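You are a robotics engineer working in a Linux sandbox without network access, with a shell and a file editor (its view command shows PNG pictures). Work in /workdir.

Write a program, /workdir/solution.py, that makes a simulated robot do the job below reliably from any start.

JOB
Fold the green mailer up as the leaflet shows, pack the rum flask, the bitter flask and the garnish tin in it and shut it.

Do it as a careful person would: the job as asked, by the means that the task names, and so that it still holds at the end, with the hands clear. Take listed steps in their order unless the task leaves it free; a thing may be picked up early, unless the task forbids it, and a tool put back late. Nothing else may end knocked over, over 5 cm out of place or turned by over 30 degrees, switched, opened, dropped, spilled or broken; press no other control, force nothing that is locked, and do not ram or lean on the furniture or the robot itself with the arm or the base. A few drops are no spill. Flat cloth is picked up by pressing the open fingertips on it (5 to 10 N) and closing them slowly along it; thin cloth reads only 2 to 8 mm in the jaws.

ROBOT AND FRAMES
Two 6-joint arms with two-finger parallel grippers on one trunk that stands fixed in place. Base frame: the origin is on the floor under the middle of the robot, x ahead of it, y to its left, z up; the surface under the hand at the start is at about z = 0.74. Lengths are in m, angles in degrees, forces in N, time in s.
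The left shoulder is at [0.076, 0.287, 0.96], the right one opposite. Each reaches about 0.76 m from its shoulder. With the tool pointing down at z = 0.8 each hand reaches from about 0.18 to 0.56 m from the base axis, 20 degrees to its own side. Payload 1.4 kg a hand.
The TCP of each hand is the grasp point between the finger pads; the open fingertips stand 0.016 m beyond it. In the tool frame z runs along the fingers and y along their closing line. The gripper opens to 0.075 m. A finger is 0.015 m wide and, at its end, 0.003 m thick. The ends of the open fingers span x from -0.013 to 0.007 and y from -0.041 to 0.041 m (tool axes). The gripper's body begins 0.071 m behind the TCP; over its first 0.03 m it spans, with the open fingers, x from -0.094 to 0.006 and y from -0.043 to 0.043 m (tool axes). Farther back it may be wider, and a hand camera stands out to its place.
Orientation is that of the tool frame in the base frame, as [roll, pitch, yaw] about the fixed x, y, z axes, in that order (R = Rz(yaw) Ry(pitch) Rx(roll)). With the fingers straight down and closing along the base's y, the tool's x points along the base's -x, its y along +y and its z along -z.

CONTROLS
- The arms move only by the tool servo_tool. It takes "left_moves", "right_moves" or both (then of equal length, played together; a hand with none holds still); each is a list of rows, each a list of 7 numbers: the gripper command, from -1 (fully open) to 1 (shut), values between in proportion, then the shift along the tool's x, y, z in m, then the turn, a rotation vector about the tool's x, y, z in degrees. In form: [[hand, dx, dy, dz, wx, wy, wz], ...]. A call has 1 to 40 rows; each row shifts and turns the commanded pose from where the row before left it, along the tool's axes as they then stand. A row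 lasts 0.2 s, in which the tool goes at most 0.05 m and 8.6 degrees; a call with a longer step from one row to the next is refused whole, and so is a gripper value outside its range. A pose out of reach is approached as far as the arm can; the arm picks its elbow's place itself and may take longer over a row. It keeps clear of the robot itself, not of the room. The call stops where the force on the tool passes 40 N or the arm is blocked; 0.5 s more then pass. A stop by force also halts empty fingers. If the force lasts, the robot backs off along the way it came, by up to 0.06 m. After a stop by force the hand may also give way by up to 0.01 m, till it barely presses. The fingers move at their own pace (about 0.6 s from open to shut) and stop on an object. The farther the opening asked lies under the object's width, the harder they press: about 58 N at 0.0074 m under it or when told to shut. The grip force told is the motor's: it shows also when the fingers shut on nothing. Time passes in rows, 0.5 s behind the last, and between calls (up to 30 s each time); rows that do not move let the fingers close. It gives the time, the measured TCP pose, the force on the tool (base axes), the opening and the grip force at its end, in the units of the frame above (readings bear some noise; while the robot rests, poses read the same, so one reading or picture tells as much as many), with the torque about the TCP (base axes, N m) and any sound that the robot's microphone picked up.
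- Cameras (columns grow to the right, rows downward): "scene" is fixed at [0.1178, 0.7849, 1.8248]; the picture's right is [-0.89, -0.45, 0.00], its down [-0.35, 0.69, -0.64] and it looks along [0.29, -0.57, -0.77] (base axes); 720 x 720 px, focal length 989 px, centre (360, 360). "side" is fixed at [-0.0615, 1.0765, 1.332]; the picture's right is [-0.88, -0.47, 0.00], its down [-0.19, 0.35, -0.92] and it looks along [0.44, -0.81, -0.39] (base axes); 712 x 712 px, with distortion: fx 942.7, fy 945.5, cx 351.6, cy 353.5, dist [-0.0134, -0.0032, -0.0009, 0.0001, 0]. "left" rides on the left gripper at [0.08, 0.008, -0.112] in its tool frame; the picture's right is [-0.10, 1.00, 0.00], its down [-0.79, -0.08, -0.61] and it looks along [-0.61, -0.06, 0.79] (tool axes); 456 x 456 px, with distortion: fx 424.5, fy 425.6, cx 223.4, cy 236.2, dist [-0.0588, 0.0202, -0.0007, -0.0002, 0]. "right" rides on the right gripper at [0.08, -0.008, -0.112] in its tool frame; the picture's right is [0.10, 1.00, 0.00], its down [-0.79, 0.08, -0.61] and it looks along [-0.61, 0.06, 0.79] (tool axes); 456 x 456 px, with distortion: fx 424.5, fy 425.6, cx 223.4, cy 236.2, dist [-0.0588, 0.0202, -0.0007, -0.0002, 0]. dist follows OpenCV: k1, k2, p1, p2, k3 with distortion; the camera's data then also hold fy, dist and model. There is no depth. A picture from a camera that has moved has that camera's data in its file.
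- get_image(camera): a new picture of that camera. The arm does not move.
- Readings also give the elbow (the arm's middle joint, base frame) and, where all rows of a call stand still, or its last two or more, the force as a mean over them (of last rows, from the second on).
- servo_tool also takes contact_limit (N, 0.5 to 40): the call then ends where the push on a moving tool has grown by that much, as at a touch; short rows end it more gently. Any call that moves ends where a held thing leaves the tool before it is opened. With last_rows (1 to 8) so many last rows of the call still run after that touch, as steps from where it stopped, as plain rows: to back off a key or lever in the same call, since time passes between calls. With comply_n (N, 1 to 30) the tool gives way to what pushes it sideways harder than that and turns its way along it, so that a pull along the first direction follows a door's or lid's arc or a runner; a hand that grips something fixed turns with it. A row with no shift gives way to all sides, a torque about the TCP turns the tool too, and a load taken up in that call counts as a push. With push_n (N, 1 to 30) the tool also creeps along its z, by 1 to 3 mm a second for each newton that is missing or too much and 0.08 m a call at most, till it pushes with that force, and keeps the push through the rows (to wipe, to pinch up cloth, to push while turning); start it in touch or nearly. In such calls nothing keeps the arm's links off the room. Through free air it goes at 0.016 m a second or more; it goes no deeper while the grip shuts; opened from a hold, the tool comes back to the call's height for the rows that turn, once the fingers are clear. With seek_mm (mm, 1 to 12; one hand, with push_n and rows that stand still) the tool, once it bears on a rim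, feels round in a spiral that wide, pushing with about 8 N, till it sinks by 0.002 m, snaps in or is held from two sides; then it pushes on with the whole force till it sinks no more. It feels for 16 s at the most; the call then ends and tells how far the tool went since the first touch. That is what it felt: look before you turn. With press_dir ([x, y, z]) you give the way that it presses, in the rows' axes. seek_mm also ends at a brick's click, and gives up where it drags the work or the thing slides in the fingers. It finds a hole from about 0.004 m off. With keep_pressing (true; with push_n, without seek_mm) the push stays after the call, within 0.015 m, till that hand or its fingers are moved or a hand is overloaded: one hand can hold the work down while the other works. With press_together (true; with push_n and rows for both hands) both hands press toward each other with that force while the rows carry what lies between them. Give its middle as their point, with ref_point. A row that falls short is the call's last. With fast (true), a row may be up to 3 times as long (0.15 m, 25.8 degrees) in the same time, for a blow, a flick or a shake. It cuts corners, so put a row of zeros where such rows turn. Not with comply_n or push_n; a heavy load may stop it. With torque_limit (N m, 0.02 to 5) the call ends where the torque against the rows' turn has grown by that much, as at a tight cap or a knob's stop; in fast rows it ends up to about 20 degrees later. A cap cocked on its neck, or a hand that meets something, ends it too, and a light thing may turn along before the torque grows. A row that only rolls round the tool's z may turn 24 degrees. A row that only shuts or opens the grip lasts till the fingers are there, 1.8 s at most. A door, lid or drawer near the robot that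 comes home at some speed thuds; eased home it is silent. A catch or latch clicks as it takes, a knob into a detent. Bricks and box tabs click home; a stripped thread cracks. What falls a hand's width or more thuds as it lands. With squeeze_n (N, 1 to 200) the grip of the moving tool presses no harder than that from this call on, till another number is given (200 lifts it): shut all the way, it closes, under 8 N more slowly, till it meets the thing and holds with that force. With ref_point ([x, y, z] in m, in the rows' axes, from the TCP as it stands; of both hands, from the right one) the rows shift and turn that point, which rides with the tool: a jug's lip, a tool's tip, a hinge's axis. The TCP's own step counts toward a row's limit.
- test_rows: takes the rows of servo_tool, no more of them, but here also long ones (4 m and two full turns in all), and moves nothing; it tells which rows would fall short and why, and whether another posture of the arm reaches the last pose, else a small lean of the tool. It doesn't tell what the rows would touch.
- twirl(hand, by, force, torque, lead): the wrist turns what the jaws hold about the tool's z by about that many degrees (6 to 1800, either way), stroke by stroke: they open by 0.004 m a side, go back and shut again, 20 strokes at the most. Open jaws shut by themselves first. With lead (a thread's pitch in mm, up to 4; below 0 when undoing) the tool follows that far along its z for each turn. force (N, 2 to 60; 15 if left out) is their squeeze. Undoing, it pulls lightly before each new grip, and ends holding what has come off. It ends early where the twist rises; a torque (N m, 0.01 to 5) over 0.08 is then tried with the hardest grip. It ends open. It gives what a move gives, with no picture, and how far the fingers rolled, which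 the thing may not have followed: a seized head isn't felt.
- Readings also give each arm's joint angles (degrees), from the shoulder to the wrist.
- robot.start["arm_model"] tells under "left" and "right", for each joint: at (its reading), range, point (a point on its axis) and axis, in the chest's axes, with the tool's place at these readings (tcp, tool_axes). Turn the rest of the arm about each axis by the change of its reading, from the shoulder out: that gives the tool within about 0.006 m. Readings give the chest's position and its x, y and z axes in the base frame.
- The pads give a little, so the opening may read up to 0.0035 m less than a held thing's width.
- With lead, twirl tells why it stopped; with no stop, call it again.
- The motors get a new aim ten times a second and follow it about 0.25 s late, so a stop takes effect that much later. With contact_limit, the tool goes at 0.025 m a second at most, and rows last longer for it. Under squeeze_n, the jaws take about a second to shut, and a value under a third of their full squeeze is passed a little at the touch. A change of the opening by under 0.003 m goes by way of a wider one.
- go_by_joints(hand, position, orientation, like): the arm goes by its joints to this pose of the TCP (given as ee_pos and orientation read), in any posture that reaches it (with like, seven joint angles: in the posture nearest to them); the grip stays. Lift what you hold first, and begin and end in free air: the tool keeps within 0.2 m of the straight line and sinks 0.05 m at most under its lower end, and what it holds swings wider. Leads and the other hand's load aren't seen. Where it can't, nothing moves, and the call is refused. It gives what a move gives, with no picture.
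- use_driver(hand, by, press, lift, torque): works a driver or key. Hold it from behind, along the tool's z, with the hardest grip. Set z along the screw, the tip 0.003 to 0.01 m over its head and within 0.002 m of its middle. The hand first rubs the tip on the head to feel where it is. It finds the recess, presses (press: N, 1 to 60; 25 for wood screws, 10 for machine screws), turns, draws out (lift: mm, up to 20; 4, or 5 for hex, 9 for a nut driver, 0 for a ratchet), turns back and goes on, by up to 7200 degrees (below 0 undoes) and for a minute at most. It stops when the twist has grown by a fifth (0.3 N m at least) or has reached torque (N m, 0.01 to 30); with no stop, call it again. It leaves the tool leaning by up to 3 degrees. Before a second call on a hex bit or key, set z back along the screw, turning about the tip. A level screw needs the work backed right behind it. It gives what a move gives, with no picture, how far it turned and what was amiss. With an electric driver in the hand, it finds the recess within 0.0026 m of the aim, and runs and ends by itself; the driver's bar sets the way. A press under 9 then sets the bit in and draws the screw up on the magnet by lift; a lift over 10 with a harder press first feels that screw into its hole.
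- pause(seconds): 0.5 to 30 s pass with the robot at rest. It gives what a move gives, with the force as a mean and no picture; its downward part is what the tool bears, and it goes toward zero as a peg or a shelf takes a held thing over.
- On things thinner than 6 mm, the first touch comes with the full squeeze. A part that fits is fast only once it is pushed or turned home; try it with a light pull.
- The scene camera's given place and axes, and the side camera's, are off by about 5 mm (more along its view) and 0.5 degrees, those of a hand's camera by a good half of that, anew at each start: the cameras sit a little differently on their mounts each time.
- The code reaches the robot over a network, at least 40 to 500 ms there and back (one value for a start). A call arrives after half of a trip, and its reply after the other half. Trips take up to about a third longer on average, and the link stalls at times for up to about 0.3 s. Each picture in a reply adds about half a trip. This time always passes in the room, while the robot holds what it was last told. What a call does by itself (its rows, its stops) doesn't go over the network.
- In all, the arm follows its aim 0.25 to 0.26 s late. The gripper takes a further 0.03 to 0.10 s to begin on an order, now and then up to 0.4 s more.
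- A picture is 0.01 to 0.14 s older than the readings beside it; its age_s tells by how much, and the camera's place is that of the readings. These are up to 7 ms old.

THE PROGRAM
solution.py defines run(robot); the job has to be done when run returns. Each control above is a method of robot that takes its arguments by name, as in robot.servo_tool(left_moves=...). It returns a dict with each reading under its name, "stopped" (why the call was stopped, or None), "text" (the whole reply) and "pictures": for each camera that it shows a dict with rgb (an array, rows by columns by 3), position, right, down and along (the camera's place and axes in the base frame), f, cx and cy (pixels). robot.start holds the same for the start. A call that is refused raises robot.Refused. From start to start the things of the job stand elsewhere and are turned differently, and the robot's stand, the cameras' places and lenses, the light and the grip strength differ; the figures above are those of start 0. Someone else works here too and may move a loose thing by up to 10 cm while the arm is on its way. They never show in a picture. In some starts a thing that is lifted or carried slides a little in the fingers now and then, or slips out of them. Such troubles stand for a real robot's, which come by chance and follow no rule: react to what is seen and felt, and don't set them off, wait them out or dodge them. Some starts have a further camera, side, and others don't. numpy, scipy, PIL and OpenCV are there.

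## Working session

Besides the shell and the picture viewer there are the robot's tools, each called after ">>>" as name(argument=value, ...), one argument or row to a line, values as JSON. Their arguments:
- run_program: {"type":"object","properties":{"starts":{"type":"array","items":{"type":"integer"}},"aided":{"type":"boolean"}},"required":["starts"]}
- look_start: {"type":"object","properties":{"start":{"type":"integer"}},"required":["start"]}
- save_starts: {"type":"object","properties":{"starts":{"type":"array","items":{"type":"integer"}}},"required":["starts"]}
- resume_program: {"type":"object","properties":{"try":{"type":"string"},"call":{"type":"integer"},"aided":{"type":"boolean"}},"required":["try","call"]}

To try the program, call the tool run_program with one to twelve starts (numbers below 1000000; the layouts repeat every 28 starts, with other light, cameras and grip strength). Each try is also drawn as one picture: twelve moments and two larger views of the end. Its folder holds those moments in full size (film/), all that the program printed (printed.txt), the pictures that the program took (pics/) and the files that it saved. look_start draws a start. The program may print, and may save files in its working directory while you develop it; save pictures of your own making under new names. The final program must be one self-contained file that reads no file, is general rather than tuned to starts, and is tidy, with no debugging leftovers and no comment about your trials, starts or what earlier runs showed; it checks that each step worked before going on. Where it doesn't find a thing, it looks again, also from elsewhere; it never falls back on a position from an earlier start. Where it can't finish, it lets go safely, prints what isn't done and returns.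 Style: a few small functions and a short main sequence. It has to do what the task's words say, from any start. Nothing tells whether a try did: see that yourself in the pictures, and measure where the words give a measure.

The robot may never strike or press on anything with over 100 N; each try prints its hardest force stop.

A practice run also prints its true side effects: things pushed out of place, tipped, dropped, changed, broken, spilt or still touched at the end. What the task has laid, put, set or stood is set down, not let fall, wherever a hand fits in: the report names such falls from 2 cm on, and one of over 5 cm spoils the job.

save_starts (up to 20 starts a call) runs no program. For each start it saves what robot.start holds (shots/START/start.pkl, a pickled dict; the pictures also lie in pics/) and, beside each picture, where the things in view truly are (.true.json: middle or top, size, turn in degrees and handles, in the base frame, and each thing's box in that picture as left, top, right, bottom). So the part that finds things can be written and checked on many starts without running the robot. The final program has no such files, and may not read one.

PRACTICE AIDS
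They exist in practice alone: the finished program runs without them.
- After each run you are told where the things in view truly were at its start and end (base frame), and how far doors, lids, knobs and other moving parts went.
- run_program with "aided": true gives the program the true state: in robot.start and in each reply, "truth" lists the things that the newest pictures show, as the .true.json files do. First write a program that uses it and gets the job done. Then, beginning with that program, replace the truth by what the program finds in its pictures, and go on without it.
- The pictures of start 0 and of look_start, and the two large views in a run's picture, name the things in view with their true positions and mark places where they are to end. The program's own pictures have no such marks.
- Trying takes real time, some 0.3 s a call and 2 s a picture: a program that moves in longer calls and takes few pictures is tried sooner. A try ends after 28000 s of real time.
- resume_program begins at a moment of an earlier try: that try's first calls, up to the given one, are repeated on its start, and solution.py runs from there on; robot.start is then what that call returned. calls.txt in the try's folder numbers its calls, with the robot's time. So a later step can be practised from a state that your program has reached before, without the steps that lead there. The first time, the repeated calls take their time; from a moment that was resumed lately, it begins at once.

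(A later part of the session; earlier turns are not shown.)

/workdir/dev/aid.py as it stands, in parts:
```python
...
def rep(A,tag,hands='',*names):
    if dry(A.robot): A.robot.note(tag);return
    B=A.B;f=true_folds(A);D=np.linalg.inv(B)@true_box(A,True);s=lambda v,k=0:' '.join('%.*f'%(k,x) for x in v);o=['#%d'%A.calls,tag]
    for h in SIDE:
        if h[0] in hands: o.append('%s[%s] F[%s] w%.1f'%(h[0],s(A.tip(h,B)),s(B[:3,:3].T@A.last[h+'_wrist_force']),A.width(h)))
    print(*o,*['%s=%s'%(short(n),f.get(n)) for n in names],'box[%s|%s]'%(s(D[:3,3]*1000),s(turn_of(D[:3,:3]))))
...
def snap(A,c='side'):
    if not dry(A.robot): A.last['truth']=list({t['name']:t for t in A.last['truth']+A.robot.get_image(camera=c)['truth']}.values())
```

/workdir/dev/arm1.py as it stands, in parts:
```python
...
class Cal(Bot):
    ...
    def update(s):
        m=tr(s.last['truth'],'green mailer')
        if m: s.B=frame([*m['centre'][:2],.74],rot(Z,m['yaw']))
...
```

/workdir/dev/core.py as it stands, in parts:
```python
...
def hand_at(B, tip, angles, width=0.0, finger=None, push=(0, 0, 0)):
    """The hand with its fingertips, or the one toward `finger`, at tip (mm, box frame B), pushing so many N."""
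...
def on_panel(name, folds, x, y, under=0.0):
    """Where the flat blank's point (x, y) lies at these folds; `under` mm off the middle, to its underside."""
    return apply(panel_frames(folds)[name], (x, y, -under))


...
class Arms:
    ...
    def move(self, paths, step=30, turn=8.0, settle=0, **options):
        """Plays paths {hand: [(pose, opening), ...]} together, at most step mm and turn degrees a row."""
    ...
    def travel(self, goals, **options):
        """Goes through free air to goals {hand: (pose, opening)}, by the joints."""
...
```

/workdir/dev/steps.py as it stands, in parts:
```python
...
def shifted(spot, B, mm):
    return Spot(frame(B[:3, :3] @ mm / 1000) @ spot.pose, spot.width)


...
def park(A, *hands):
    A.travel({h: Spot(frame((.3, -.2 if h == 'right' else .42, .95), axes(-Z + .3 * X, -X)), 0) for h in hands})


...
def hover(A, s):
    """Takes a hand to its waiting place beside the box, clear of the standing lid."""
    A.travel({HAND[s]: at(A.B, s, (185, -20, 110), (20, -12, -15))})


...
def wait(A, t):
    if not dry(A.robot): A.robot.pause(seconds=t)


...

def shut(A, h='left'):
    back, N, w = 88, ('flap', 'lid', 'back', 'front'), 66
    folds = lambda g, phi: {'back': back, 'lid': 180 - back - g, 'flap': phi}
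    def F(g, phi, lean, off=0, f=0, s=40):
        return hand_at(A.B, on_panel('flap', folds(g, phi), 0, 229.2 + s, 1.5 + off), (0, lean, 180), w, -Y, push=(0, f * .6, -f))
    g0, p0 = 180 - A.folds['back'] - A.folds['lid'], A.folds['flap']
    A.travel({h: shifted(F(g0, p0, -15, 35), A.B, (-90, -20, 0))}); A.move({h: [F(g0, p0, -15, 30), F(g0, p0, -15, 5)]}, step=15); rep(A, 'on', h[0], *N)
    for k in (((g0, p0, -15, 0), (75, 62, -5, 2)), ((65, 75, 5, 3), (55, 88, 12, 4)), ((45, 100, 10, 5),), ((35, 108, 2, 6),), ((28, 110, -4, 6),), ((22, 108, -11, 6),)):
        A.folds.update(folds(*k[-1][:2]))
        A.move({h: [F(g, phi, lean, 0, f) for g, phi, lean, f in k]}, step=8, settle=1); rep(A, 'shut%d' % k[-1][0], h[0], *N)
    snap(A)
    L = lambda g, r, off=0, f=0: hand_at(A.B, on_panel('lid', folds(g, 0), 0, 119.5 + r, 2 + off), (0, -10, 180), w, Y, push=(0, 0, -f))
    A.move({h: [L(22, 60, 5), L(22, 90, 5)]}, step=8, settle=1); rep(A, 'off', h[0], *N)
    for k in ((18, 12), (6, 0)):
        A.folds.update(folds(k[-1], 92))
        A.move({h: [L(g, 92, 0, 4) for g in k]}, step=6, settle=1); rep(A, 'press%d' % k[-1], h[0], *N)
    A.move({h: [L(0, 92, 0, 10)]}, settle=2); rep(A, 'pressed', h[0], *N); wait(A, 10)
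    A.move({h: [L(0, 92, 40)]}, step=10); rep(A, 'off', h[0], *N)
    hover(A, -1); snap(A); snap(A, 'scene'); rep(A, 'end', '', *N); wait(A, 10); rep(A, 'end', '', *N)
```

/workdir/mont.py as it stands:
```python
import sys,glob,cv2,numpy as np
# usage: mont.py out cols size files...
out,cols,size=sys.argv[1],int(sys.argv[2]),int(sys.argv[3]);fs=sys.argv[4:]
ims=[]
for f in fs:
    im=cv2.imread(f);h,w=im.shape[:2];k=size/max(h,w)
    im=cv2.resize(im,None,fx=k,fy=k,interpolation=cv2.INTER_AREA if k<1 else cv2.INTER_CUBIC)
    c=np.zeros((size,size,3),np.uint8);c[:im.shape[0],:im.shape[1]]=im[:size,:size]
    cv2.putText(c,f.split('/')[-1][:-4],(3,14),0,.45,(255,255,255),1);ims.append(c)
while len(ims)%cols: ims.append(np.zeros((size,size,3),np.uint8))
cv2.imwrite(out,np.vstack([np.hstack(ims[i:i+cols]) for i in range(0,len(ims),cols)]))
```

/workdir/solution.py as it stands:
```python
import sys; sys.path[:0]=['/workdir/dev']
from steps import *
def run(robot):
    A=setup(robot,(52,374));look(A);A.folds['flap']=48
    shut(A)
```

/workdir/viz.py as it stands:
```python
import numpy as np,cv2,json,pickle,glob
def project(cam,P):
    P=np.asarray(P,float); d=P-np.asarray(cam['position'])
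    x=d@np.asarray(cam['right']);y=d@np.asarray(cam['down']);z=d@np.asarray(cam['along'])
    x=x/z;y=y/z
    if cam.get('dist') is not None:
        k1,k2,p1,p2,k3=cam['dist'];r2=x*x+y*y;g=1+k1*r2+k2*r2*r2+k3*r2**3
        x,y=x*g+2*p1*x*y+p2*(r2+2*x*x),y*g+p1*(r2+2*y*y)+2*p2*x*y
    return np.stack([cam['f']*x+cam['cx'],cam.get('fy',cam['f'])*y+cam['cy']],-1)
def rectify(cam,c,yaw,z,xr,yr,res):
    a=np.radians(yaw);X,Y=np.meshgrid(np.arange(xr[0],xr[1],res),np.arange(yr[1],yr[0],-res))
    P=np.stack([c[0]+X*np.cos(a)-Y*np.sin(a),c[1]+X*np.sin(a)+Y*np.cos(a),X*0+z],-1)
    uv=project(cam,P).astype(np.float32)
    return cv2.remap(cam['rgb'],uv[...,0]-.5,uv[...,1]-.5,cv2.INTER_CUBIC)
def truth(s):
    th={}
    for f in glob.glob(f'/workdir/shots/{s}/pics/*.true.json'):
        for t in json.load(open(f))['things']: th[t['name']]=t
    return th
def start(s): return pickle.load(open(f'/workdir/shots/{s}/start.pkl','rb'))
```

>>> resume_program(
  try="052_start26",
  call=374,
  aided=true,
)

```text
start 26: the program ran to its end; ended at 815 s after 19 calls; force stops 0; side effects: gift box lid is still touched; gift box flap is still touched; picture: runs/054_start26/film.png
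truly, at the start (base frame, m): green mailer middle [0.434, 0.072, 0.741], turned -97.0 degrees; rum flask middle [0.603, -0.36, 0.76], turned 101.0 degrees; green mailer inside top [0.437, 0.071, 0.743], turned -97.0 degrees; bitter flask middle [0.585, -0.27, 0.76], turned 97.0 degrees; garnish tin middle [0.567, -0.18, 0.759], turned 104.0 degrees; green mailer front wall middle [0.346, 0.082, 0.741], turned to 0.0 degrees (shut 90.0, open 0.0); green mailer right front ear middle [0.334, -0.038, 0.741], turned to -0.0 degrees (shut 90.0, open 0.0); green mailer left front ear middle [0.361, 0.201, 0.741], turned to -0.0 degrees (shut 90.0, open 0.0); green mailer right outer wall middle [0.419, -0.058, 0.741], turned to -0.0 degrees (shut 90.0, open 0.0); green mailer right wall top middle [0.415, -0.092, 0.741], turned to 0.0 degrees (shut 90.0, open 0.0); green mailer right inner wall middle [0.411, -0.126, 0.741], turned to 0.0 degrees (shut 90.0, open 0.0); green mailer left outer wall middle [0.448, 0.201, 0.741], turned to -0.0 degrees (shut 90.0, open 0.0); green mailer back wall middle [0.521, 0.062, 0.741], turned to -0.0 degrees (shut 90.0, open 0.0); green mailer right back ear middle [0.506, -0.057, 0.741], turned to 0.0 degrees (shut 90.0, open 0.0); green mailer left wall top middle [0.452, 0.235, 0.741], turned to 0.0 degrees (shut 90.0, open 0.0); green mailer left inner wall middle [0.456, 0.269, 0.741], turned to 0.0 degrees (shut 90.0, open 0.0)
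truly, at the end (base frame, m): green mailer middle [0.3, 0.293, 0.741], turned -48.0 degrees; rum flask middle [0.264, 0.328, 0.753], turned 127.0 degrees; green mailer inside top [0.303, 0.295, 0.743], turned -48.0 degrees; bitter flask middle [0.342, 0.243, 0.753], turned 131.0 degrees; garnish tin middle [0.303, 0.283, 0.752], turned 130.0 degrees; green mailer tuck flap middle [0.317, 0.308, 0.88], turned to 172.0 degrees (shut 90.0, open 0.0); green mailer lid middle [0.327, 0.317, 0.856], turned to 18.9 degrees (shut 90.0, open 0.0); green mailer left lid wing middle [0.252, 0.367, 0.848], turned to 90.5 degrees (shut 90.0, open 0.0); green mailer right lid wing middle [0.368, 0.237, 0.848], turned to 90.5 degrees (shut 90.0, open 0.0); green mailer back wall middle [0.341, 0.33, 0.773], turned to 91.2 degrees (shut 90.0, open 0.0); green mailer left wall top middle [0.236, 0.364, 0.805], turned to 85.9 degrees (shut 90.0, open 0.0); green mailer right wall top middle [0.363, 0.222, 0.805], turned to 83.0 degrees (shut 90.0, open 0.0); green mailer left inner wall middle [0.239, 0.361, 0.774], turned to 93.4 degrees (shut 90.0, open 0.0); green mailer front wall middle [0.255, 0.253, 0.773], turned to 84.6 degrees (shut 90.0, open 0.0); green mailer left outer wall middle [0.234, 0.366, 0.773], turned to 89.6 degrees (shut 90.0, open 0.0); green mailer right inner wall middle [0.361, 0.224, 0.774], turned to 96.3 degrees (shut 90.0, open 0.0)
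truly, parts that move: green mailer front wall turns from 90 (shut) to 0 (open) degrees: 0 at the start, 0 to 84.9 on the way, 84.6 at the end; green mailer right front ear turns from 90 (shut) to 0 (open) degrees: -0 at the start, -0 to 89.5 on the way, 89.5 at the end; green mailer left front ear turns from 90 (shut) to 0 (open) degrees: -0 at the start, -0 to 89.5 on the way, 89.5 at the end; green mailer right outer wall turns from 90 (shut) to 0 (open) degrees: -0 at the start, -0 to 89.6 on the way, 89.6 at the end; green mailer right wall top turns from 90 (shut) to 0 (open) degrees: 0 at the start, 0 to 83 on the way, 83 at the end; green mailer right inner wall turns from 90 (shut) to 0 (open) degrees: 0 at the start, 0 to 96.8 on the way, 96.3 at the end; green mailer left outer wall turns from 90 (shut) to 0 (open) degrees: -0 at the start, -0 to 89.6 on the way, 89.6 at the end; green mailer back wall turns from 90 (shut) to 0 (open) degrees: -0 at the start, -0 to 91.2 on the way, 91.2 at the end
resume left [0.1 2.3 2.1]
resume right [0.7 2.9 0.1]
#376 on l[1 71 214] F[-2 -1 -1] w65.5 flap=47.4 lid=1.2 bk=87.1 fr=84.9 box[-0 0 0|-0 0 -0]
#377 shut75 l[0 30 184] F[1 2 2] w65.7 flap=63.8 lid=11.5 bk=91.1 fr=84.9 box[-0 0 1|-0 0 -0]
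#378 shut55 l[-2 -7 127] F[0 -2 4] w65.8 flap=83.9 lid=35.1 bk=91.2 fr=84.9 box[-1 0 1|-0 0 -0]
#379 shut45 l[-2 -12 106] F[0 -1 7] w65.9 flap=94.8 lid=44.6 bk=91.2 fr=84.8 box[-0 0 1|0 0 -0]
#380 shut35 l[-2 -12 90] F[2 -3 7] w65.9 flap=105.5 lid=54.8 bk=91.2 fr=84.8 box[-0 0 1|0 0 -0]
#381 shut28 l[-2 -12 80] F[3 -4 8] w66.1 flap=107.9 lid=63.3 bk=91.2 fr=84.8 box[-1 0 3|-1 1 -0]
STOP None ['left hand out of reach, approached as far as the arm can: row 2 (row 2: the arm would meet the other arm; short by 0.005 m and 3.0 degrees)']
#382 shut22 l[-2 -11 78] F[3 -3 8] w66.1 flap=107.9 lid=66.1 bk=91.2 fr=84.8 box[-1 1 4|-2 1 -0]
STOP None ['left hand out of reach, approached as far as the arm can: row 2 (row 2: the arm would meet the other arm; short by 0.005 m and 1.0 degrees)']
#384 off l[-1 -15 78] F[-2 -2 2] w66.0 flap=104.8 lid=64.6 bk=91.2 fr=84.8 box[-1 3 1|0 0 -0]
STOP None ['left hand out of reach, approached as far as the arm can: row 1 (row 1: the arm would meet the other arm; short by 0.005 m and 0.0 degrees)']
#385 press12 l[-1 -15 78] F[-2 -2 1] w66.0 flap=104.6 lid=64.6 bk=91.2 fr=84.8 box[-1 3 1|0 0 -0]
STOP None ['left hand out of reach, approached as far as the arm can: row 1 (row 1: the arm would meet the other arm; short by 0.006 m and 0.0 degrees)']
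#386 press0 l[-1 -15 78] F[-2 -1 2] w66.0 flap=104.5 lid=64.6 bk=91.2 fr=84.8 box[-1 3 1|0 0 -0]
STOP None ['left hand out of reach, approached as far as the arm can: row 1 (row 1: the arm would meet the other arm; short by 0.022 m and 1.0 degrees)']
#387 pressed l[-1 -15 78] F[-1 -1 1] w66.0 flap=104.4 lid=64.6 bk=91.2 fr=84.8 box[-1 3 1|0 0 -0]
STOP None ['left hand out of reach, approached as far as the arm can: row 1 (row 1: the arm would meet the other arm; short by 0.01 m and 0.0 degrees)']
#389 off l[-1 -15 78] F[-0 -1 1] w66.1 flap=104.1 lid=64.6 bk=91.2 fr=84.7 box[-1 3 1|0 0 -0]
#392 end flap=172.0 lid=18.6 bk=91.2 fr=84.7 box[-154 -20 1|-0 -0 12]
#393 end flap=172.0 lid=18.6 bk=91.2 fr=84.7 box[-154 -20 1|-0 -0 12]
```

```bash
cd /workdir; python3 - <<'E'
s=open('dev/steps.py').read()
s=s.replace("back, N, w = 88, ('flap', 'lid', 'back', 'front'), 66","back, N, w = 90, ('flap', 'lid', 'back', 'front'), 66; park(A, 'right')")
s=s.replace("((45, 100, 10, 5),), ((35, 108, 2, 6),), ((28, 110, -4, 6),), ((22, 108, -11, 6),))","((45, 103, 10, 5),), ((35, 112, 2, 6),), ((28, 113, -4, 6),), ((22, 108, -11, 6),))")
open('dev/steps.py','w').write(s)
E
python3 dev/dry.py | awk 'NF>2'
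```

```text
(no output)
```

>>> resume_program(
  try="052_start26",
  call=374,
  aided=true,
)

```text
start 26: the program ran to its end; ended at 825 s after 20 calls; force stops 0; side effects: none; picture: runs/055_start26/film.png
truly, at the start (base frame, m): green mailer middle [0.434, 0.072, 0.741], turned -97.0 degrees; rum flask middle [0.603, -0.36, 0.76], turned 101.0 degrees; green mailer inside top [0.437, 0.071, 0.743], turned -97.0 degrees; bitter flask middle [0.585, -0.27, 0.76], turned 97.0 degrees; garnish tin middle [0.567, -0.18, 0.759], turned 104.0 degrees; green mailer front wall middle [0.346, 0.082, 0.741], turned to 0.0 degrees (shut 90.0, open 0.0); green mailer right front ear middle [0.334, -0.038, 0.741], turned to -0.0 degrees (shut 90.0, open 0.0); green mailer left front ear middle [0.361, 0.201, 0.741], turned to -0.0 degrees (shut 90.0, open 0.0); green mailer right outer wall middle [0.419, -0.058, 0.741], turned to -0.0 degrees (shut 90.0, open 0.0); green mailer right wall top middle [0.415, -0.092, 0.741], turned to 0.0 degrees (shut 90.0, open 0.0); green mailer right inner wall middle [0.411, -0.126, 0.741], turned to 0.0 degrees (shut 90.0, open 0.0); green mailer left outer wall middle [0.448, 0.201, 0.741], turned to -0.0 degrees (shut 90.0, open 0.0); green mailer back wall middle [0.521, 0.062, 0.741], turned to -0.0 degrees (shut 90.0, open 0.0); green mailer right back ear middle [0.506, -0.057, 0.741], turned to 0.0 degrees (shut 90.0, open 0.0); green mailer left wall top middle [0.452, 0.235, 0.741], turned to 0.0 degrees (shut 90.0, open 0.0); green mailer left inner wall middle [0.456, 0.269, 0.741], turned to 0.0 degrees (shut 90.0, open 0.0)
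truly, at the end (base frame, m): green mailer middle [0.398, 0.172, 0.741], turned -61.0 degrees; bitter flask middle [0.428, 0.123, 0.753], turned 121.0 degrees; garnish tin middle [0.397, 0.171, 0.752], turned 120.0 degrees; green mailer left wall top middle [0.351, 0.255, 0.805], turned to 86.8 degrees (shut 90.0, open 0.0); green mailer left front ear middle [0.32, 0.238, 0.774], turned to 89.5 degrees (shut 90.0, open 0.0); green mailer left outer wall middle [0.349, 0.258, 0.773], turned to 89.6 degrees (shut 90.0, open 0.0); green mailer left lid wing middle [0.356, 0.248, 0.779], turned to 90.7 degrees (shut 90.0, open 0.0); green mailer lid middle [0.398, 0.172, 0.802], turned to 91.2 degrees (shut 90.0, open 0.0); green mailer tuck flap middle [0.35, 0.145, 0.772], turned to 88.2 degrees (shut 90.0, open 0.0); green mailer front wall middle [0.345, 0.142, 0.773], turned to 83.7 degrees (shut 90.0, open 0.0); green mailer back wall middle [0.446, 0.199, 0.773], turned to 91.2 degrees (shut 90.0, open 0.0); green mailer right wall top middle [0.444, 0.089, 0.805], turned to 82.9 degrees (shut 90.0, open 0.0); green mailer right inner wall middle [0.442, 0.092, 0.774], turned to 96.4 degrees (shut 90.0, open 0.0); green mailer right front ear middle [0.414, 0.072, 0.774], turned to 89.5 degrees (shut 90.0, open 0.0); green mailer right outer wall middle [0.446, 0.086, 0.773], turned to 89.6 degrees (shut 90.0, open 0.0); goods board middle [0.616, -0.258, 0.745], turned -1.0 degrees
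truly, parts that move: green mailer front wall turns from 90 (shut) to 0 (open) degrees: 0 at the start, 0 to 84.9 on the way, 83.7 at the end; green mailer right front ear turns from 90 (shut) to 0 (open) degrees: -0 at the start, -0 to 89.5 on the way, 89.5 at the end; green mailer left front ear turns from 90 (shut) to 0 (open) degrees: -0 at the start, -0 to 89.5 on the way, 89.5 at the end; green mailer right outer wall turns from 90 (shut) to 0 (open) degrees: -0 at the start, -0 to 89.6 on the way, 89.6 at the end; green mailer right wall top turns from 90 (shut) to 0 (open) degrees: 0 at the start, 0 to 82.9 on the way, 82.9 at the end; green mailer right inner wall turns from 90 (shut) to 0 (open) degrees: 0 at the start, 0 to 96.8 on the way, 96.4 at the end; green mailer left outer wall turns from 90 (shut) to 0 (open) degrees: -0 at the start, -0 to 89.6 on the way, 89.6 at the end; green mailer back wall turns from 90 (shut) to 0 (open) degrees: -0 at the start, -0 to 91.2 on the way, 91.2 at the end
resume left [0.1 2.3 2.1]
resume right [0.7 2.9 0.1]
#377 on l[0 69 214] F[4 4 1] w65.5 flap=47.4 lid=1.2 bk=87.1 fr=None box[-0 1 0|-0 -0 -0]
#378 shut75 l[0 28 184] F[2 2 3] w65.7 flap=63.8 lid=11.6 bk=91.2 fr=84.9 box[-0 0 1|-0 0 -0]
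#379 shut55 l[-1 -9 126] F[2 0 4] w65.9 flap=82.7 lid=35.4 bk=91.2 fr=84.9 box[-1 0 1|-0 0 -0]
#380 shut45 l[-2 -13 106] F[1 -2 7] w66.0 flap=93.8 lid=45.2 bk=91.2 fr=84.8 box[-1 0 1|0 0 -0]
#381 shut35 l[-2 -13 89] F[-2 -7 8] w66.1 flap=100.3 lid=58.1 bk=91.2 fr=84.8 box[-1 0 2|-1 0 -0]
#382 shut28 l[-2 -12 80] F[2 -3 7] w66.1 flap=99.9 lid=68.2 bk=91.2 fr=84.6 box[-1 3 4|-3 0 -0]
#383 shut22 l[-2 -16 71] F[4 -1 5] w66.2 flap=99.5 lid=72.2 bk=91.2 fr=84.4 box[-1 5 1|0 1 -0]
#385 off l[1 -59 97] F[3 1 -1] w65.8 flap=98.8 lid=71.4 bk=None fr=83.8 box[-1 5 -1|0 -0 -0]
#386 press12 l[1 -69 79] F[-0 1 3] w65.8 flap=97.2 lid=77.0 bk=None fr=83.7 box[-1 5 -1|0 -0 -0]
#387 press0 l[1 -71 59] F[1 1 2] w65.8 flap=90.4 lid=88.6 bk=None fr=83.7 box[-1 5 -1|0 -0 -0]
#388 pressed l[1 -76 55] F[2 1 3] w65.9 flap=88.2 lid=91.2 bk=None fr=83.7 box[-1 5 -1|0 -0 -0]
#390 off l[1 -71 99] F[-1 -0 -1] w65.8 flap=88.2 lid=91.2 bk=None fr=83.7 box[-1 5 -1|0 -0 -0]
#393 end flap=88.2 lid=91.2 bk=91.2 fr=83.7 box[-0 5 1|0 -1 -0]
#394 end flap=88.2 lid=91.2 bk=91.2 fr=83.7 box[-0 5 1|0 -1 -0]
```

```bash
cd /workdir; python3 - <<'E'
import cv2,glob,numpy as np
fs=sorted(glob.glob('/workdir/runs/055_start26/pics/*_side.png'))[-2:]
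ims=[cv2.resize(cv2.imread(f)[250:600,170:520],(460,460)) for f in fs]
ims.append(cv2.resize(cv2.imread(sorted(glob.glob('/workdir/runs/055_start26/pics/*_scene.png'))[-1])[330:630,230:530],(460,460)))
cv2.imwrite('/tmp/m.png',np.hstack(ims))
E
```

```text
(no output)
```

View /tmp/m.png

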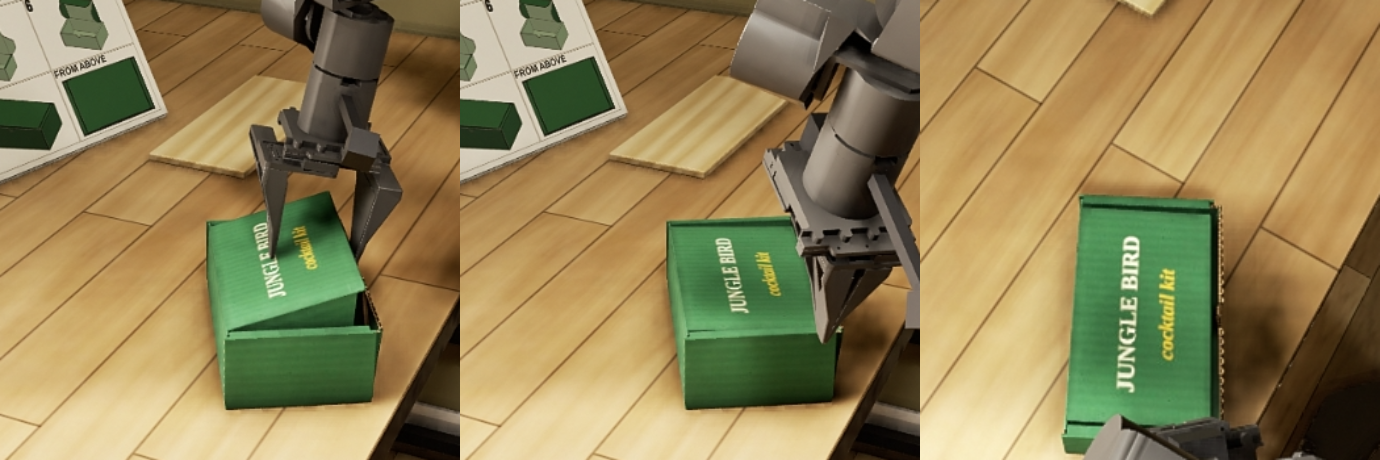

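```bash
cd /workdir; python3 - <<'E'
s=open('dev/steps.py').read()
s=s[:s.index("def shut(A, h='left'):")]
s+='''def shut(A, h='left'):
    N, w = ('flap', 'lid', 'back', 'front'), 58; park(A, 'right')
    folds = lambda g, phi: {'back': 90, 'lid': 90 - g, 'flap': phi}
    def F(g, phi, f=0, off=0, s=37, most=20):
        lean = min(g - np.degrees(np.arcsin(s * np.sin(np.radians(phi)) / (w - 2))), most)
        return hand_at(A.B, on_panel('flap', folds(g, phi), 0, 229.2 + s, 1.5 + off), (0, lean, 180), w, -Y, push=(0, f * .4, -f))
    g0, p0 = 180 - A.folds['back'] - A.folds['lid'], A.folds['flap']
    first = lambda off: F(g0, p0, 0, off, 44, -15)
    A.travel({h: shifted(first(35), A.B, (-90, -20, 0))}); A.move({h: [first(30), first(3)]}, step=15); rep(A, 'on', h[0], *N)
    A.folds.update(folds(65, 76)); A.move({h: [F(75, 64, 2, s=43, most=-5), F(65, 76, 3, s=40, most=8)]}, step=8); rep(A, 'shut65', h[0], *N)
    for k in (((56, 90, 4),), ((53, 105, 6),), ((50, 120, 8),), ((42, 122, 8), (34, 122, 8)), ((27, 120, 8),), ((22, 115, 7),)):
        A.folds.update(folds(*k[-1][:2]))
        A.move({h: [F(*v) for v in k]}, step=6, turn=4, settle=1); rep(A, 'shut%d' % k[-1][0], h[0], *N)
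    snap(A)
    L = lambda g, r, off=0, f=0, w=70, x=0: hand_at(A.B, on_panel('lid', folds(g, 0), x, 119.5 + r, 2 + off), (0, -12, 180), w, Y, push=(0, 0, -f))
    A.move({h: [L(22, 45, 3), L(22, 62, 5), L(22, 90, 5)]}, step=8, settle=1); rep(A, 'off', h[0], *N)
    A.folds.update(folds(0, 90))
    A.move({h: [L(g, 88, 0, 4) for g in (18, 12, 6, 0)]}, step=6, settle=1); rep(A, 'press', h[0], *N)
    A.move({h: [L(0, 88, 0, 6)]}, settle=2); rep(A, 'pressed', h[0], *N); wait(A, 8)
    A.move({h: [L(0, 88, 25)]}, step=10); rep(A, 'off', h[0], *N)
    W = lambda y, z: hand_at(A.B, (-25, y, z), (0, -20, 180))
    A.move({h: [W(-85, 90), W(-80, 55), W(-70, 55)]}); A.move({h: [W(-59, 55)]}, step=3, settle=2); rep(A, 'wall', h[0], *N)
    A.move({h: [W(-80, 58), W(-80, 100)]})
    hover(A, -1); snap(A); snap(A, 'scene'); rep(A, 'end', '', *N); wait(A, 10); rep(A, 'end', '', *N)
'''
open('dev/steps.py','w').write(s)
E
python3 dev/dry.py | awk 'NF>2'
```

```text
(no output)
```

>>> resume_program(
  try="052_start26",
  call=374,
  aided=true,
)

```text
start 26: the program ran to its end; ended at 828 s after 23 calls; force stops 0; side effects: none; picture: runs/056_start26/film.png
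truly, at the start (base frame, m): green mailer middle [0.434, 0.072, 0.741], turned -97.0 degrees; rum flask middle [0.603, -0.36, 0.76], turned 101.0 degrees; green mailer inside top [0.437, 0.071, 0.743], turned -97.0 degrees; bitter flask middle [0.585, -0.27, 0.76], turned 97.0 degrees; garnish tin middle [0.567, -0.18, 0.759], turned 104.0 degrees; green mailer front wall middle [0.346, 0.082, 0.741], turned to 0.0 degrees (shut 90.0, open 0.0); green mailer right front ear middle [0.334, -0.038, 0.741], turned to -0.0 degrees (shut 90.0, open 0.0); green mailer left front ear middle [0.361, 0.201, 0.741], turned to -0.0 degrees (shut 90.0, open 0.0); green mailer right outer wall middle [0.419, -0.058, 0.741], turned to -0.0 degrees (shut 90.0, open 0.0); green mailer right wall top middle [0.415, -0.092, 0.741], turned to 0.0 degrees (shut 90.0, open 0.0); green mailer right inner wall middle [0.411, -0.126, 0.741], turned to 0.0 degrees (shut 90.0, open 0.0); green mailer left outer wall middle [0.448, 0.201, 0.741], turned to -0.0 degrees (shut 90.0, open 0.0); green mailer back wall middle [0.521, 0.062, 0.741], turned to -0.0 degrees (shut 90.0, open 0.0); green mailer right back ear middle [0.506, -0.057, 0.741], turned to 0.0 degrees (shut 90.0, open 0.0); green mailer left wall top middle [0.452, 0.235, 0.741], turned to 0.0 degrees (shut 90.0, open 0.0); green mailer left inner wall middle [0.456, 0.269, 0.741], turned to 0.0 degrees (shut 90.0, open 0.0)
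truly, at the end (base frame, m): green mailer middle [0.397, 0.183, 0.741], turned -72.0 degrees; rum flask middle [0.376, 0.239, 0.753], turned 105.0 degrees; bitter flask middle [0.416, 0.126, 0.753], turned 110.0 degrees; garnish tin middle [0.393, 0.182, 0.752], turned 108.0 degrees; green mailer left lid wing middle [0.368, 0.265, 0.818], turned to 90.4 degrees (shut 90.0, open 0.0); green mailer left wall top middle [0.369, 0.274, 0.805], turned to 86.7 degrees (shut 90.0, open 0.0); green mailer left front ear middle [0.338, 0.264, 0.772], turned to 89.5 degrees (shut 90.0, open 0.0); green mailer left outer wall middle [0.368, 0.277, 0.773], turned to 89.6 degrees (shut 90.0, open 0.0); green mailer tuck flap middle [0.342, 0.165, 0.856], turned to 63.5 degrees (shut 90.0, open 0.0); green mailer lid middle [0.408, 0.186, 0.837], turned to 52.7 degrees (shut 90.0, open 0.0); green mailer front wall middle [0.343, 0.166, 0.773], turned to 88.1 degrees (shut 90.0, open 0.0); green mailer back wall middle [0.451, 0.2, 0.773], turned to 91.2 degrees (shut 90.0, open 0.0); green mailer right wall top middle [0.426, 0.092, 0.805], turned to 82.9 degrees (shut 90.0, open 0.0); green mailer right front ear middle [0.395, 0.083, 0.772], turned to 89.5 degrees (shut 90.0, open 0.0); green mailer right inner wall middle [0.425, 0.096, 0.774], turned to 96.4 degrees (shut 90.0, open 0.0); goods board middle [0.616, -0.258, 0.745], turned -1.0 degrees
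truly, parts that move: green mailer front wall turns from 90 (shut) to 0 (open) degrees: 0 at the start, 0 to 88.1 on the way, 88.1 at the end; green mailer right front ear turns from 90 (shut) to 0 (open) degrees: -0 at the start, -0 to 89.5 on the way, 89.5 at the end; green mailer left front ear turns from 90 (shut) to 0 (open) degrees: -0 at the start, -0 to 89.5 on the way, 89.5 at the end; green mailer right outer wall turns from 90 (shut) to 0 (open) degrees: -0 at the start, -0 to 89.6 on the way, 89.6 at the end; green mailer right wall top turns from 90 (shut) to 0 (open) degrees: 0 at the start, 0 to 82.9 on the way, 82.9 at the end; green mailer right inner wall turns from 90 (shut) to 0 (open) degrees: 0 at the start, 0 to 96.8 on the way, 96.4 at the end; green mailer left outer wall turns from 90 (shut) to 0 (open) degrees: -0 at the start, -0 to 89.6 on the way, 89.6 at the end; green mailer back wall turns from 90 (shut) to 0 (open) degrees: -0 at the start, -0 to 91.2 on the way, 91.2 at the end
resume left [0.1 2.3 2.1]
resume right [0.7 2.9 0.1]
#377 on l[1 61 215] F[5 4 2] w57.7 flap=47.9 lid=1.6 bk=87.1 fr=None box[-0 1 0|-0 -0 -0]
#378 shut65 l[-1 1 153] F[-4 -3 1] w57.6 flap=77.6 lid=21.7 bk=91.2 fr=84.9 box[-0 0 1|-0 0 -0]
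#379 shut56 l[-1 -6 129] F[-2 -1 4] w58.4 flap=92.1 lid=29.6 bk=91.2 fr=84.8 box[-0 0 1|-0 0 -0]
#380 shut53 l[-3 -6 118] F[-3 -5 5] w58.1 flap=98.1 lid=36.4 bk=91.2 fr=84.8 box[-0 0 1|-0 0 -0]
#381 shut50 l[-3 -1 107] F[-1 -5 6] w57.9 flap=114.6 lid=39.9 bk=91.2 fr=84.8 box[-0 0 1|-0 0 -0]
#382 shut34 l[-2 -10 88] F[2 -2 7] w58.0 flap=117.9 lid=55.9 bk=91.2 fr=84.8 box[-0 0 1|0 0 -0]
#383 shut27 l[-2 -13 79] F[2 -0 4] w58.2 flap=117.9 lid=63.9 bk=91.2 fr=84.8 box[-1 0 1|0 1 -0]
#384 shut22 l[-1 -16 74] F[2 -1 2] w58.1 flap=115.2 lid=68.9 bk=91.2 fr=84.8 box[-0 0 1|0 0 -0]
#386 off l[2 -55 98] F[3 1 -0] w70.2 flap=68.4 lid=57.8 bk=91.2 fr=83.8 box[1 -7 1|0 -0 -0]
#387 press l[1 -67 61] F[-1 -2 11] w70.2 flap=34.6 lid=84.9 bk=None fr=83.8 box[1 -8 -1|0 -0 -0]
#388 pressed l[1 -67 61] F[0 -1 11] w70.2 flap=33.0 lid=85.1 bk=None fr=83.8 box[1 -8 -1|0 -0 -0]
#390 off l[1 -65 84] F[1 0 -1] w70.2 flap=49.7 lid=70.3 bk=None fr=83.7 box[1 -8 -1|0 -0 -0]
#392 wall l[-26 -64 55] F[-1 -2 2] w0.1 flap=73.6 lid=79.3 bk=None fr=88.1 box[-0 2 -1|0 0 -5]
#396 end flap=63.5 lid=52.7 bk=91.2 fr=88.1 box[-10 11 0|0 -0 -12]
#397 end flap=63.5 lid=52.7 bk=91.2 fr=88.1 box[-10 11 0|0 -0 -12]
```

```bash
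cd /workdir; python3 - <<'E'
s=open('dev/steps.py').read()
s=s.replace("((27, 120, 8),), ((22, 115, 7),)):","((27, 120, 7), (22, 117, 6), (18, 114, 6))):")
s=s.replace("f=0, w=70, x=0: hand_at(A.B, on_panel('lid', folds(g, 0), x, 119.5 + r, 2 + off), (0, -12, 180), w, Y,","f=0, w=72, x=0: hand_at(A.B, on_panel('lid', folds(g, 0), x, 119.5 + r, 2 + off), (0, 0, 180), w, Y,")
s=s.replace("    A.move({h: [L(22, 45, 3), L(22, 62, 5), L(22, 90, 5)]}, step=8, settle=1); rep(A, 'off', h[0], *N)\n","""    A.move({h: [L(17, 45, 0, 8)]}, step=4, turn=4, settle=1); rep(A, 'open', h[0], *N)
    A.move({h: [L(8, 47, 0, 12)]}, step=4, settle=2); rep(A, 'deep', h[0], *N)
    A.move({h: [L(8, 47, 10), L(8, 88, 14)]}, step=12, settle=1); rep(A, 'off', h[0], *N)
""")
s=s.replace("for g in (18, 12, 6, 0)]","for g in (8, 4, 0)]")
open('dev/steps.py','w').write(s)
E
python3 dev/dry.py | awk 'NF>2'
```

```text
(no output)
```

>>> resume_program(
  try="052_start26",
  call=374,
  aided=true,
)

```text
start 26: the program ran to its end; ended at 831 s after 24 calls; force stops 0; side effects: none; picture: runs/057_start26/film.png
truly, at the start (base frame, m): green mailer middle [0.434, 0.072, 0.741], turned -97.0 degrees; rum flask middle [0.603, -0.36, 0.76], turned 101.0 degrees; green mailer inside top [0.437, 0.071, 0.743], turned -97.0 degrees; bitter flask middle [0.585, -0.27, 0.76], turned 97.0 degrees; garnish tin middle [0.567, -0.18, 0.759], turned 104.0 degrees; green mailer front wall middle [0.346, 0.082, 0.741], turned to 0.0 degrees (shut 90.0, open 0.0); green mailer right front ear middle [0.334, -0.038, 0.741], turned to -0.0 degrees (shut 90.0, open 0.0); green mailer left front ear middle [0.361, 0.201, 0.741], turned to -0.0 degrees (shut 90.0, open 0.0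); green mailer right outer wall middle [0.419, -0.058, 0.741], turned to -0.0 degrees (shut 90.0, open 0.0); green mailer right wall top middle [0.415, -0.092, 0.741], turned to 0.0 degrees (shut 90.0, open 0.0); green mailer right inner wall middle [0.411, -0.126, 0.741], turned to 0.0 degrees (shut 90.0, open 0.0); green mailer left outer wall middle [0.448, 0.201, 0.741], turned to -0.0 degrees (shut 90.0, open 0.0); green mailer back wall middle [0.521, 0.062, 0.741], turned to -0.0 degrees (shut 90.0, open 0.0); green mailer right back ear middle [0.506, -0.057, 0.741], turned to 0.0 degrees (shut 90.0, open 0.0); green mailer left wall top middle [0.452, 0.235, 0.741], turned to 0.0 degrees (shut 90.0, open 0.0); green mailer left inner wall middle [0.456, 0.269, 0.741], turned to 0.0 degrees (shut 90.0, open 0.0)
truly, at the end (base frame, m): green mailer middle [0.395, 0.169, 0.741], turned -61.0 degrees; bitter flask middle [0.425, 0.12, 0.753], turned 121.0 degrees; garnish tin middle [0.393, 0.169, 0.752], turned 120.0 degrees; green mailer left wall top middle [0.348, 0.252, 0.805], turned to 86.7 degrees (shut 90.0, open 0.0); green mailer left front ear middle [0.318, 0.235, 0.774], turned to 89.5 degrees (shut 90.0, open 0.0); green mailer left outer wall middle [0.346, 0.255, 0.773], turned to 89.6 degrees (shut 90.0, open 0.0); green mailer left lid wing middle [0.352, 0.245, 0.781], turned to 90.7 degrees (shut 90.0, open 0.0); green mailer lid middle [0.395, 0.169, 0.804], turned to 89.0 degrees (shut 90.0, open 0.0); green mailer tuck flap middle [0.347, 0.143, 0.776], turned to 90.1 degrees (shut 90.0, open 0.0); green mailer front wall middle [0.342, 0.14, 0.773], turned to 83.7 degrees (shut 90.0, open 0.0); green mailer back wall middle [0.443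, 0.197, 0.773], turned to 91.2 degrees (shut 90.0, open 0.0); green mailer right wall top middle [0.441, 0.086, 0.805], turned to 82.9 degrees (shut 90.0, open 0.0); green mailer right inner wall middle [0.44, 0.09, 0.774], turned to 96.4 degrees (shut 90.0, open 0.0); green mailer right front ear middle [0.411, 0.069, 0.774], turned to 89.5 degrees (shut 90.0, open 0.0); green mailer right outer wall middle [0.443, 0.084, 0.773], turned to 89.6 degrees (shut 90.0, open 0.0); goods board middle [0.616, -0.258, 0.745], turned -1.0 degrees
truly, parts that move: green mailer front wall turns from 90 (shut) to 0 (open) degrees: 0 at the start, 0 to 84.9 on the way, 83.7 at the end; green mailer right front ear turns from 90 (shut) to 0 (open) degrees: -0 at the start, -0 to 89.5 on the way, 89.5 at the end; green mailer left front ear turns from 90 (shut) to 0 (open) degrees: -0 at the start, -0 to 89.5 on the way, 89.5 at the end; green mailer right outer wall turns from 90 (shut) to 0 (open) degrees: -0 at the start, -0 to 89.6 on the way, 89.6 at the end; green mailer right wall top turns from 90 (shut) to 0 (open) degrees: 0 at the start, 0 to 82.9 on the way, 82.9 at the end; green mailer right inner wall turns from 90 (shut) to 0 (open) degrees: 0 at the start, 0 to 96.8 on the way, 96.4 at the end; green mailer left outer wall turns from 90 (shut) to 0 (open) degrees: -0 at the start, -0 to 89.6 on the way, 89.6 at the end; green mailer back wall turns from 90 (shut) to 0 (open) degrees: -0 at the start, -0 to 91.2 on the way, 91.2 at the end
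resume left [0.1 2.3 2.1]
resume right [0.7 2.9 0.1]
#377 on l[1 61 215] F[6 5 2] w57.7 flap=47.6 lid=1.6 bk=87.1 fr=None box[-0 1 0|-0 -0 -0]
#378 shut65 l[-1 1 153] F[-3 -3 1] w57.6 flap=77.1 lid=21.9 bk=91.2 fr=84.9 box[-0 0 1|-0 0 -0]
#379 shut56 l[-1 -6 129] F[-1 0 6] w58.5 flap=91.2 lid=29.3 bk=91.2 fr=84.8 box[-0 0 1|-0 0 -0]
#380 shut53 l[-3 -6 118] F[1 -2 6] w57.9 flap=98.1 lid=35.9 bk=91.2 fr=84.8 box[-0 0 1|-0 0 -0]
#381 shut50 l[-2 -0 106] F[-2 -5 5] w57.9 flap=116.0 lid=39.3 bk=91.2 fr=84.8 box[-0 0 1|-0 0 -0]
#382 shut34 l[-2 -9 88] F[2 -2 7] w58.0 flap=119.1 lid=55.4 bk=91.2 fr=84.8 box[-0 0 1|0 0 -0]
#383 shut18 l[-1 -18 70] F[-1 -1 4] w58.0 flap=113.4 lid=71.3 bk=91.2 fr=84.8 box[-0 1 1|0 0 -0]
#385 open l[-0 -23 78] F[-2 -1 5] w72.6 flap=99.2 lid=69.4 bk=91.2 fr=83.8 box[-0 1 1|0 1 -0]
#386 deep l[1 -27 68] F[-1 2 4] w72.6 flap=94.6 lid=82.4 bk=91.2 fr=83.7 box[-0 1 1|0 1 -0]
#387 off l[0 -66 91] F[1 1 1] w72.3 flap=94.6 lid=82.4 bk=None fr=83.7 box[0 1 -1|-0 0 -0]
#388 press l[1 -71 66] F[-1 0 3] w72.4 flap=91.0 lid=87.9 bk=None fr=83.7 box[0 1 -1|-0 0 -0]
#389 pressed l[1 -71 64] F[1 0 2] w72.4 flap=90.2 lid=88.9 bk=None fr=83.7 box[0 1 -1|-0 0 -0]
#391 off l[0 -70 90] F[-0 -0 -1] w72.3 flap=90.1 lid=89.0 bk=None fr=83.7 box[0 1 -1|0 0 0]
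#393 wall l[-25 -63 54] F[-1 -2 0] w0.1 flap=90.1 lid=89.0 bk=91.2 fr=83.7 box[0 2 1|1 -0 -0]
#397 end flap=90.1 lid=89.0 bk=91.2 fr=83.7 box[0 1 1|0 -1 -0]
#398 end flap=90.1 lid=89.0 bk=91.2 fr=83.7 box[0 1 1|0 -1 -0]
```

```bash
cd /workdir; cat dev/fit0.py dev/cal0.py dev/cal1.py; python3 mont.py /tmp/m.png 7 280 $(for s in $(seq 0 27); do ls shots/$s/pics/*scene.png; done)
```

```text
import sys; sys.path[:0]=['/workdir','/workdir/dev']
from viz import *
from kin import *
from scipy.optimize import least_squares
from scipy.ndimage import map_coordinates
half=[(11,-119.4),(95,-119.4),(95,-117.3),(123,-115.7),(147.8,-101.8),(147.8,-62.5),(147.8,-57.7),(161.3,-57.7),(161.3,-53.9),(168,-53.8),(229.6,-50.8),(229.6,50.8),(168,53.8),(161.3,53.9),(161.3,57.7),(147.8,57.7),(147.8,62.5),(147.8,101.8),(123,115.7),(95,117.3),(87.2,122),(100.5,125.1),(110.5,130.9),(120.5,139.6),(130.5,151.6),(141.4,168.5),(141.4,203.8),(87.2,222.8),(87.2,229.2),(82.6,229.2),(82.6,265),(80,274),(76.5,279.4),(70.5,283.6),(62,285.8)]
poly=np.array(half+[(-x,y) for x,y in half[::-1]])/1000
def samples(poly,step=.004):
    P=[];N=[]
    for a,b in zip(poly,np.roll(poly,-1,0)):
        L=np.linalg.norm(b-a)
        if L<.011 or (abs(a[0])<.012 and abs(b[0])<.012): continue
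        d=(b-a)/L
        for t in np.arange(.003,L-.003,step): P.append(a+d*t);N.append([d[1],-d[0]])
    return np.array(P),np.array(N)
def chroma(rgb):
    f=cv2.GaussianBlur(rgb.astype(np.float32),(0,0),.6)
    return (f[...,1]-f[...,0])/(f[...,1]+f[...,0]+10)
def moved(cam,x):
    R=Rotation.from_rotvec(x[:3]).as_matrix();c=dict(cam)
    for k in('right','down','along'): c[k]=R@np.asarray(cam[k])
    c['position']=np.asarray(cam['position'])+x[3:6];return c
def fitcam(cam,T,poly,ranges=(25,12,6,3,3),x0=None,thick=.0028):
    P,N=samples(poly);g=chroma(cam['rgb']);x=np.zeros(6) if x0 is None else x0
    W=apply(T,np.c_[P,np.full(len(P),thick)]);Nw=np.c_[N,0*P[:,0]]@T[:3,:3].T
    facing=((np.asarray(cam['position'])-W)*Nw).sum(1)>0
    #W[facing,2]-=thick
    for r in ranges:
        c=moved(cam,x);u=project(c,W);t=project(c,W+np.cross(Z,Nw)*.001)-u;n=np.c_[t[:,1],-t[:,0]];n/=np.linalg.norm(n,axis=1)[:,None]
        n*=np.sign(((project(c,W+Nw*.001)-u)*n).sum(1))[:,None]
        s=np.arange(-r-3,r+3.1,.5);pts=u[:,None]+s[None,:,None]*n[:,None]
        v=map_coordinates(g,[pts[...,1]-.5,pts[...,0]-.5],order=1,cval=np.nan)
        ok=(v[:,:-12]>.04)&(v[:,12:]<-.05)
        sc=np.where(ok,v[:,4:-8]-v[:,8:-4],0);sc=np.nan_to_num(sc);k=sc.argmax(1);good=sc.max(1)>.04
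        k=np.clip(k,1,sc.shape[1]-2);i=np.arange(len(k));a,b,cc=sc[i,k-1],sc[i,k],sc[i,k+1]
        off=s[6:-6][k]+.5*np.clip(.5*(a-cc)/(a-2*b+cc-1e-9),-1,1);tgt=u+off[:,None]*n
        good&=((W-c['position'])@c['along']>.05)
        if good.sum()<20: return x,0,9
        res=lambda x:np.r_[((project(moved(cam,x),W[good])-tgt[good])*n[good]).sum(1),x[:3]/.2,x[3:]/.05]
        o=least_squares(res,x,loss='soft_l1',f_scale=max(.3,r/10));x=o.x
    return x,good.sum(),np.median(abs(o.fun[:-6]))
if __name__=='__main__':
    acc=0;n=0
    for s in range(28):
        m=truth(s)['green mailer'];T=frame([*m['centre'][:2],.74],rot(Z,m['yaw']));d=start(s);o=[s]
        for cn in('scene','left'):
            cam=d['pictures'][cn];x,k,e=fitcam(cam,T,poly,(40,25,12,6,3,3) if cn=='left' else (15,8,4,3))
            if cn=='scene' or (k>100 and e<.5):
                im=rectify(moved(cam,x),m['centre'],m['yaw'],.7428,(-.24,.24),(-.13,.295),.00025).astype(np.float32)
                if cn=='scene': acc=acc+im;n+=1
            if cn=='left': print(s,k,round(e,2),np.degrees(x[:3]).round(1),(x[3:]*1000).round(1),end=' | ');c=moved(cam,x);tcp=np.array(d['left_ee_pos']);print('tcp err',((Rotation.from_rotvec(x[:3]).apply(tcp-cam['position'])+c['position']-tcp)*1000).round(1))
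    im=acc/n;np.save('/tmp/avg.npy',im)
from fit0 import *
np.set_printoptions(precision=1,suppress=True,linewidth=200)
def camT(c):
    R=np.column_stack([c['right'],c['down'],c['along']]);u,_,v=np.linalg.svd(R);return frame(c['position'],u@v)
def p6(x): return frame(x[3:6],Rotation.from_rotvec(x[:3]).as_matrix())
def log6(T): return np.r_[Rotation.from_matrix(T[:3,:3]).as_rotvec(),T[:3,3]]
inv=np.linalg.inv
def load(run,s):
    L=pickle.load(open(f'/workdir/runs/{run}_start{s}/log.pkl','rb'))
    m=truth(s)['green mailer'];B=frame([*m['centre'][:2],.74],rot(Z,m['yaw']));D={'left':[],'right':[]}
    for e in L:
        h=e['cam']
        if h not in D: continue
        x,k,r=fitcam(e['pic'],B,poly,(40,25,12,6,3,3))
        if k<110 or r>.45: continue
        st=e['state'];T=frame(st[h+'_ee_pos'],Rotation.from_euler('xyz',st[h+'_orientation'],degrees=True).as_matrix())
        D[h].append(dict(T=T,q=np.delete(st[h+'_joint angles'],2),C=camT(moved(e['pic'],x)),Cr=camT(e['pic']),k=k,r=r,pic=e['pic']))
    return B,D
if __name__=='__main__':
    out={s:load('005',s) for s in (26,0)};pickle.dump(out,open('/tmp/cal.pkl','wb'))
    for s,(B,D) in out.items():
        for h in D:
            print(s,h,len(D[h]))
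            for d in D[h][:8]:
                M=inv(d['T'])@d['Cr'];Tt=d['C']@inv(M)
                print(d['q'],d['k'],round(d['r'],2),(Tt[:3,3]-d['T'][:3,3])*1000,turn_of(Tt[:3,:3]@d['T'][:3,:3].T),'fk',(forward(h,d['q'])[:3,3]-d['T'][:3,3])*1000,M[:3,3]*1000)
from cal0 import *
out=pickle.load(open('/tmp/cal.pkl','rb'))
def grav(h,q):
    F=chain(h,q);s=SIDE[h];ax=[-s*Z,Y,Y,Y,s*X,s*Z]
    com=[(1,[0,0,.132],1.4),(2,[.125,0,.05],1.0),(3,[.02,0,-.06],.45),(4,[0,0,0],.4),(5,[0,0,-.07],.7)]
    t=np.zeros(6)
    for i in range(6):
        for j,c,m in com:
            if j>=i: t[i]+=np.cross(apply(F[j],c)-F[i][:3,3],[0,0,-9.81*m])@(F[i][:3,:3]@ax[i])
    return t
for model in ('off','off+grav','off+grav+sign','off+grav+gain','off+base'):
  print(model)
  for s,(B,D) in out.items():
    for h in D:
        ds=D[h];M0=inv(ds[0]['T'])@ds[0]['Cr'];qs=[joints(h,d['T']) for d in ds];gs=[grav(h,q) for q in qs]
        def res(x,show=False):
            r=[]
            for d,q,g in zip(ds,qs,gs):
                qq=q+x[:6]
                if 'grav' in model: qq=qq+x[15:21]*g
                if 'sign' in model: qq=qq+x[21:27]*np.tanh(g/.05)
                if 'gain' in model: qq=qq+x[21:27]*(q-np.mean(qs,0))/60
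                T=forward(h,qq)@M0@p6(x[6:12])
                if 'base' in model: T=p6(x[21:27]/100)@T
                W=frame([x[12],x[13],0])@frame(B[:3,3])@frame(R=rot(Z,x[14]))@frame(-B[:3,3])
                C=W@d['C'];e=log6(inv(C)@T);k=[0,0,.3]
                ep=apply(T,k)-apply(C,k)
                r.append(np.r_[np.degrees(e[:3])/.2,ep*1000])
            if show: return np.array(r)
            return np.r_[np.ravel(r),x[:6]/5,x[6:9]/.03,x[9:12]/.005,x[12:14]/.0005,x[14]/.3,x[15:27]/2]
        o=least_squares(res,np.zeros(27),loss='soft_l1');r=res(o.x,1);x=o.x
        np.set_printoptions(precision=2)
        print(' ',s,h,'rms deg',(r[:,:3].std(0)*.2),'mm',r[:,3:].std(0),'off',x[:6],'mnt',np.degrees(x[6:9]),x[9:12]*1000,'g',x[15:21],x[21:27] if model.count('+')>1 or 'base' in model else '')
```

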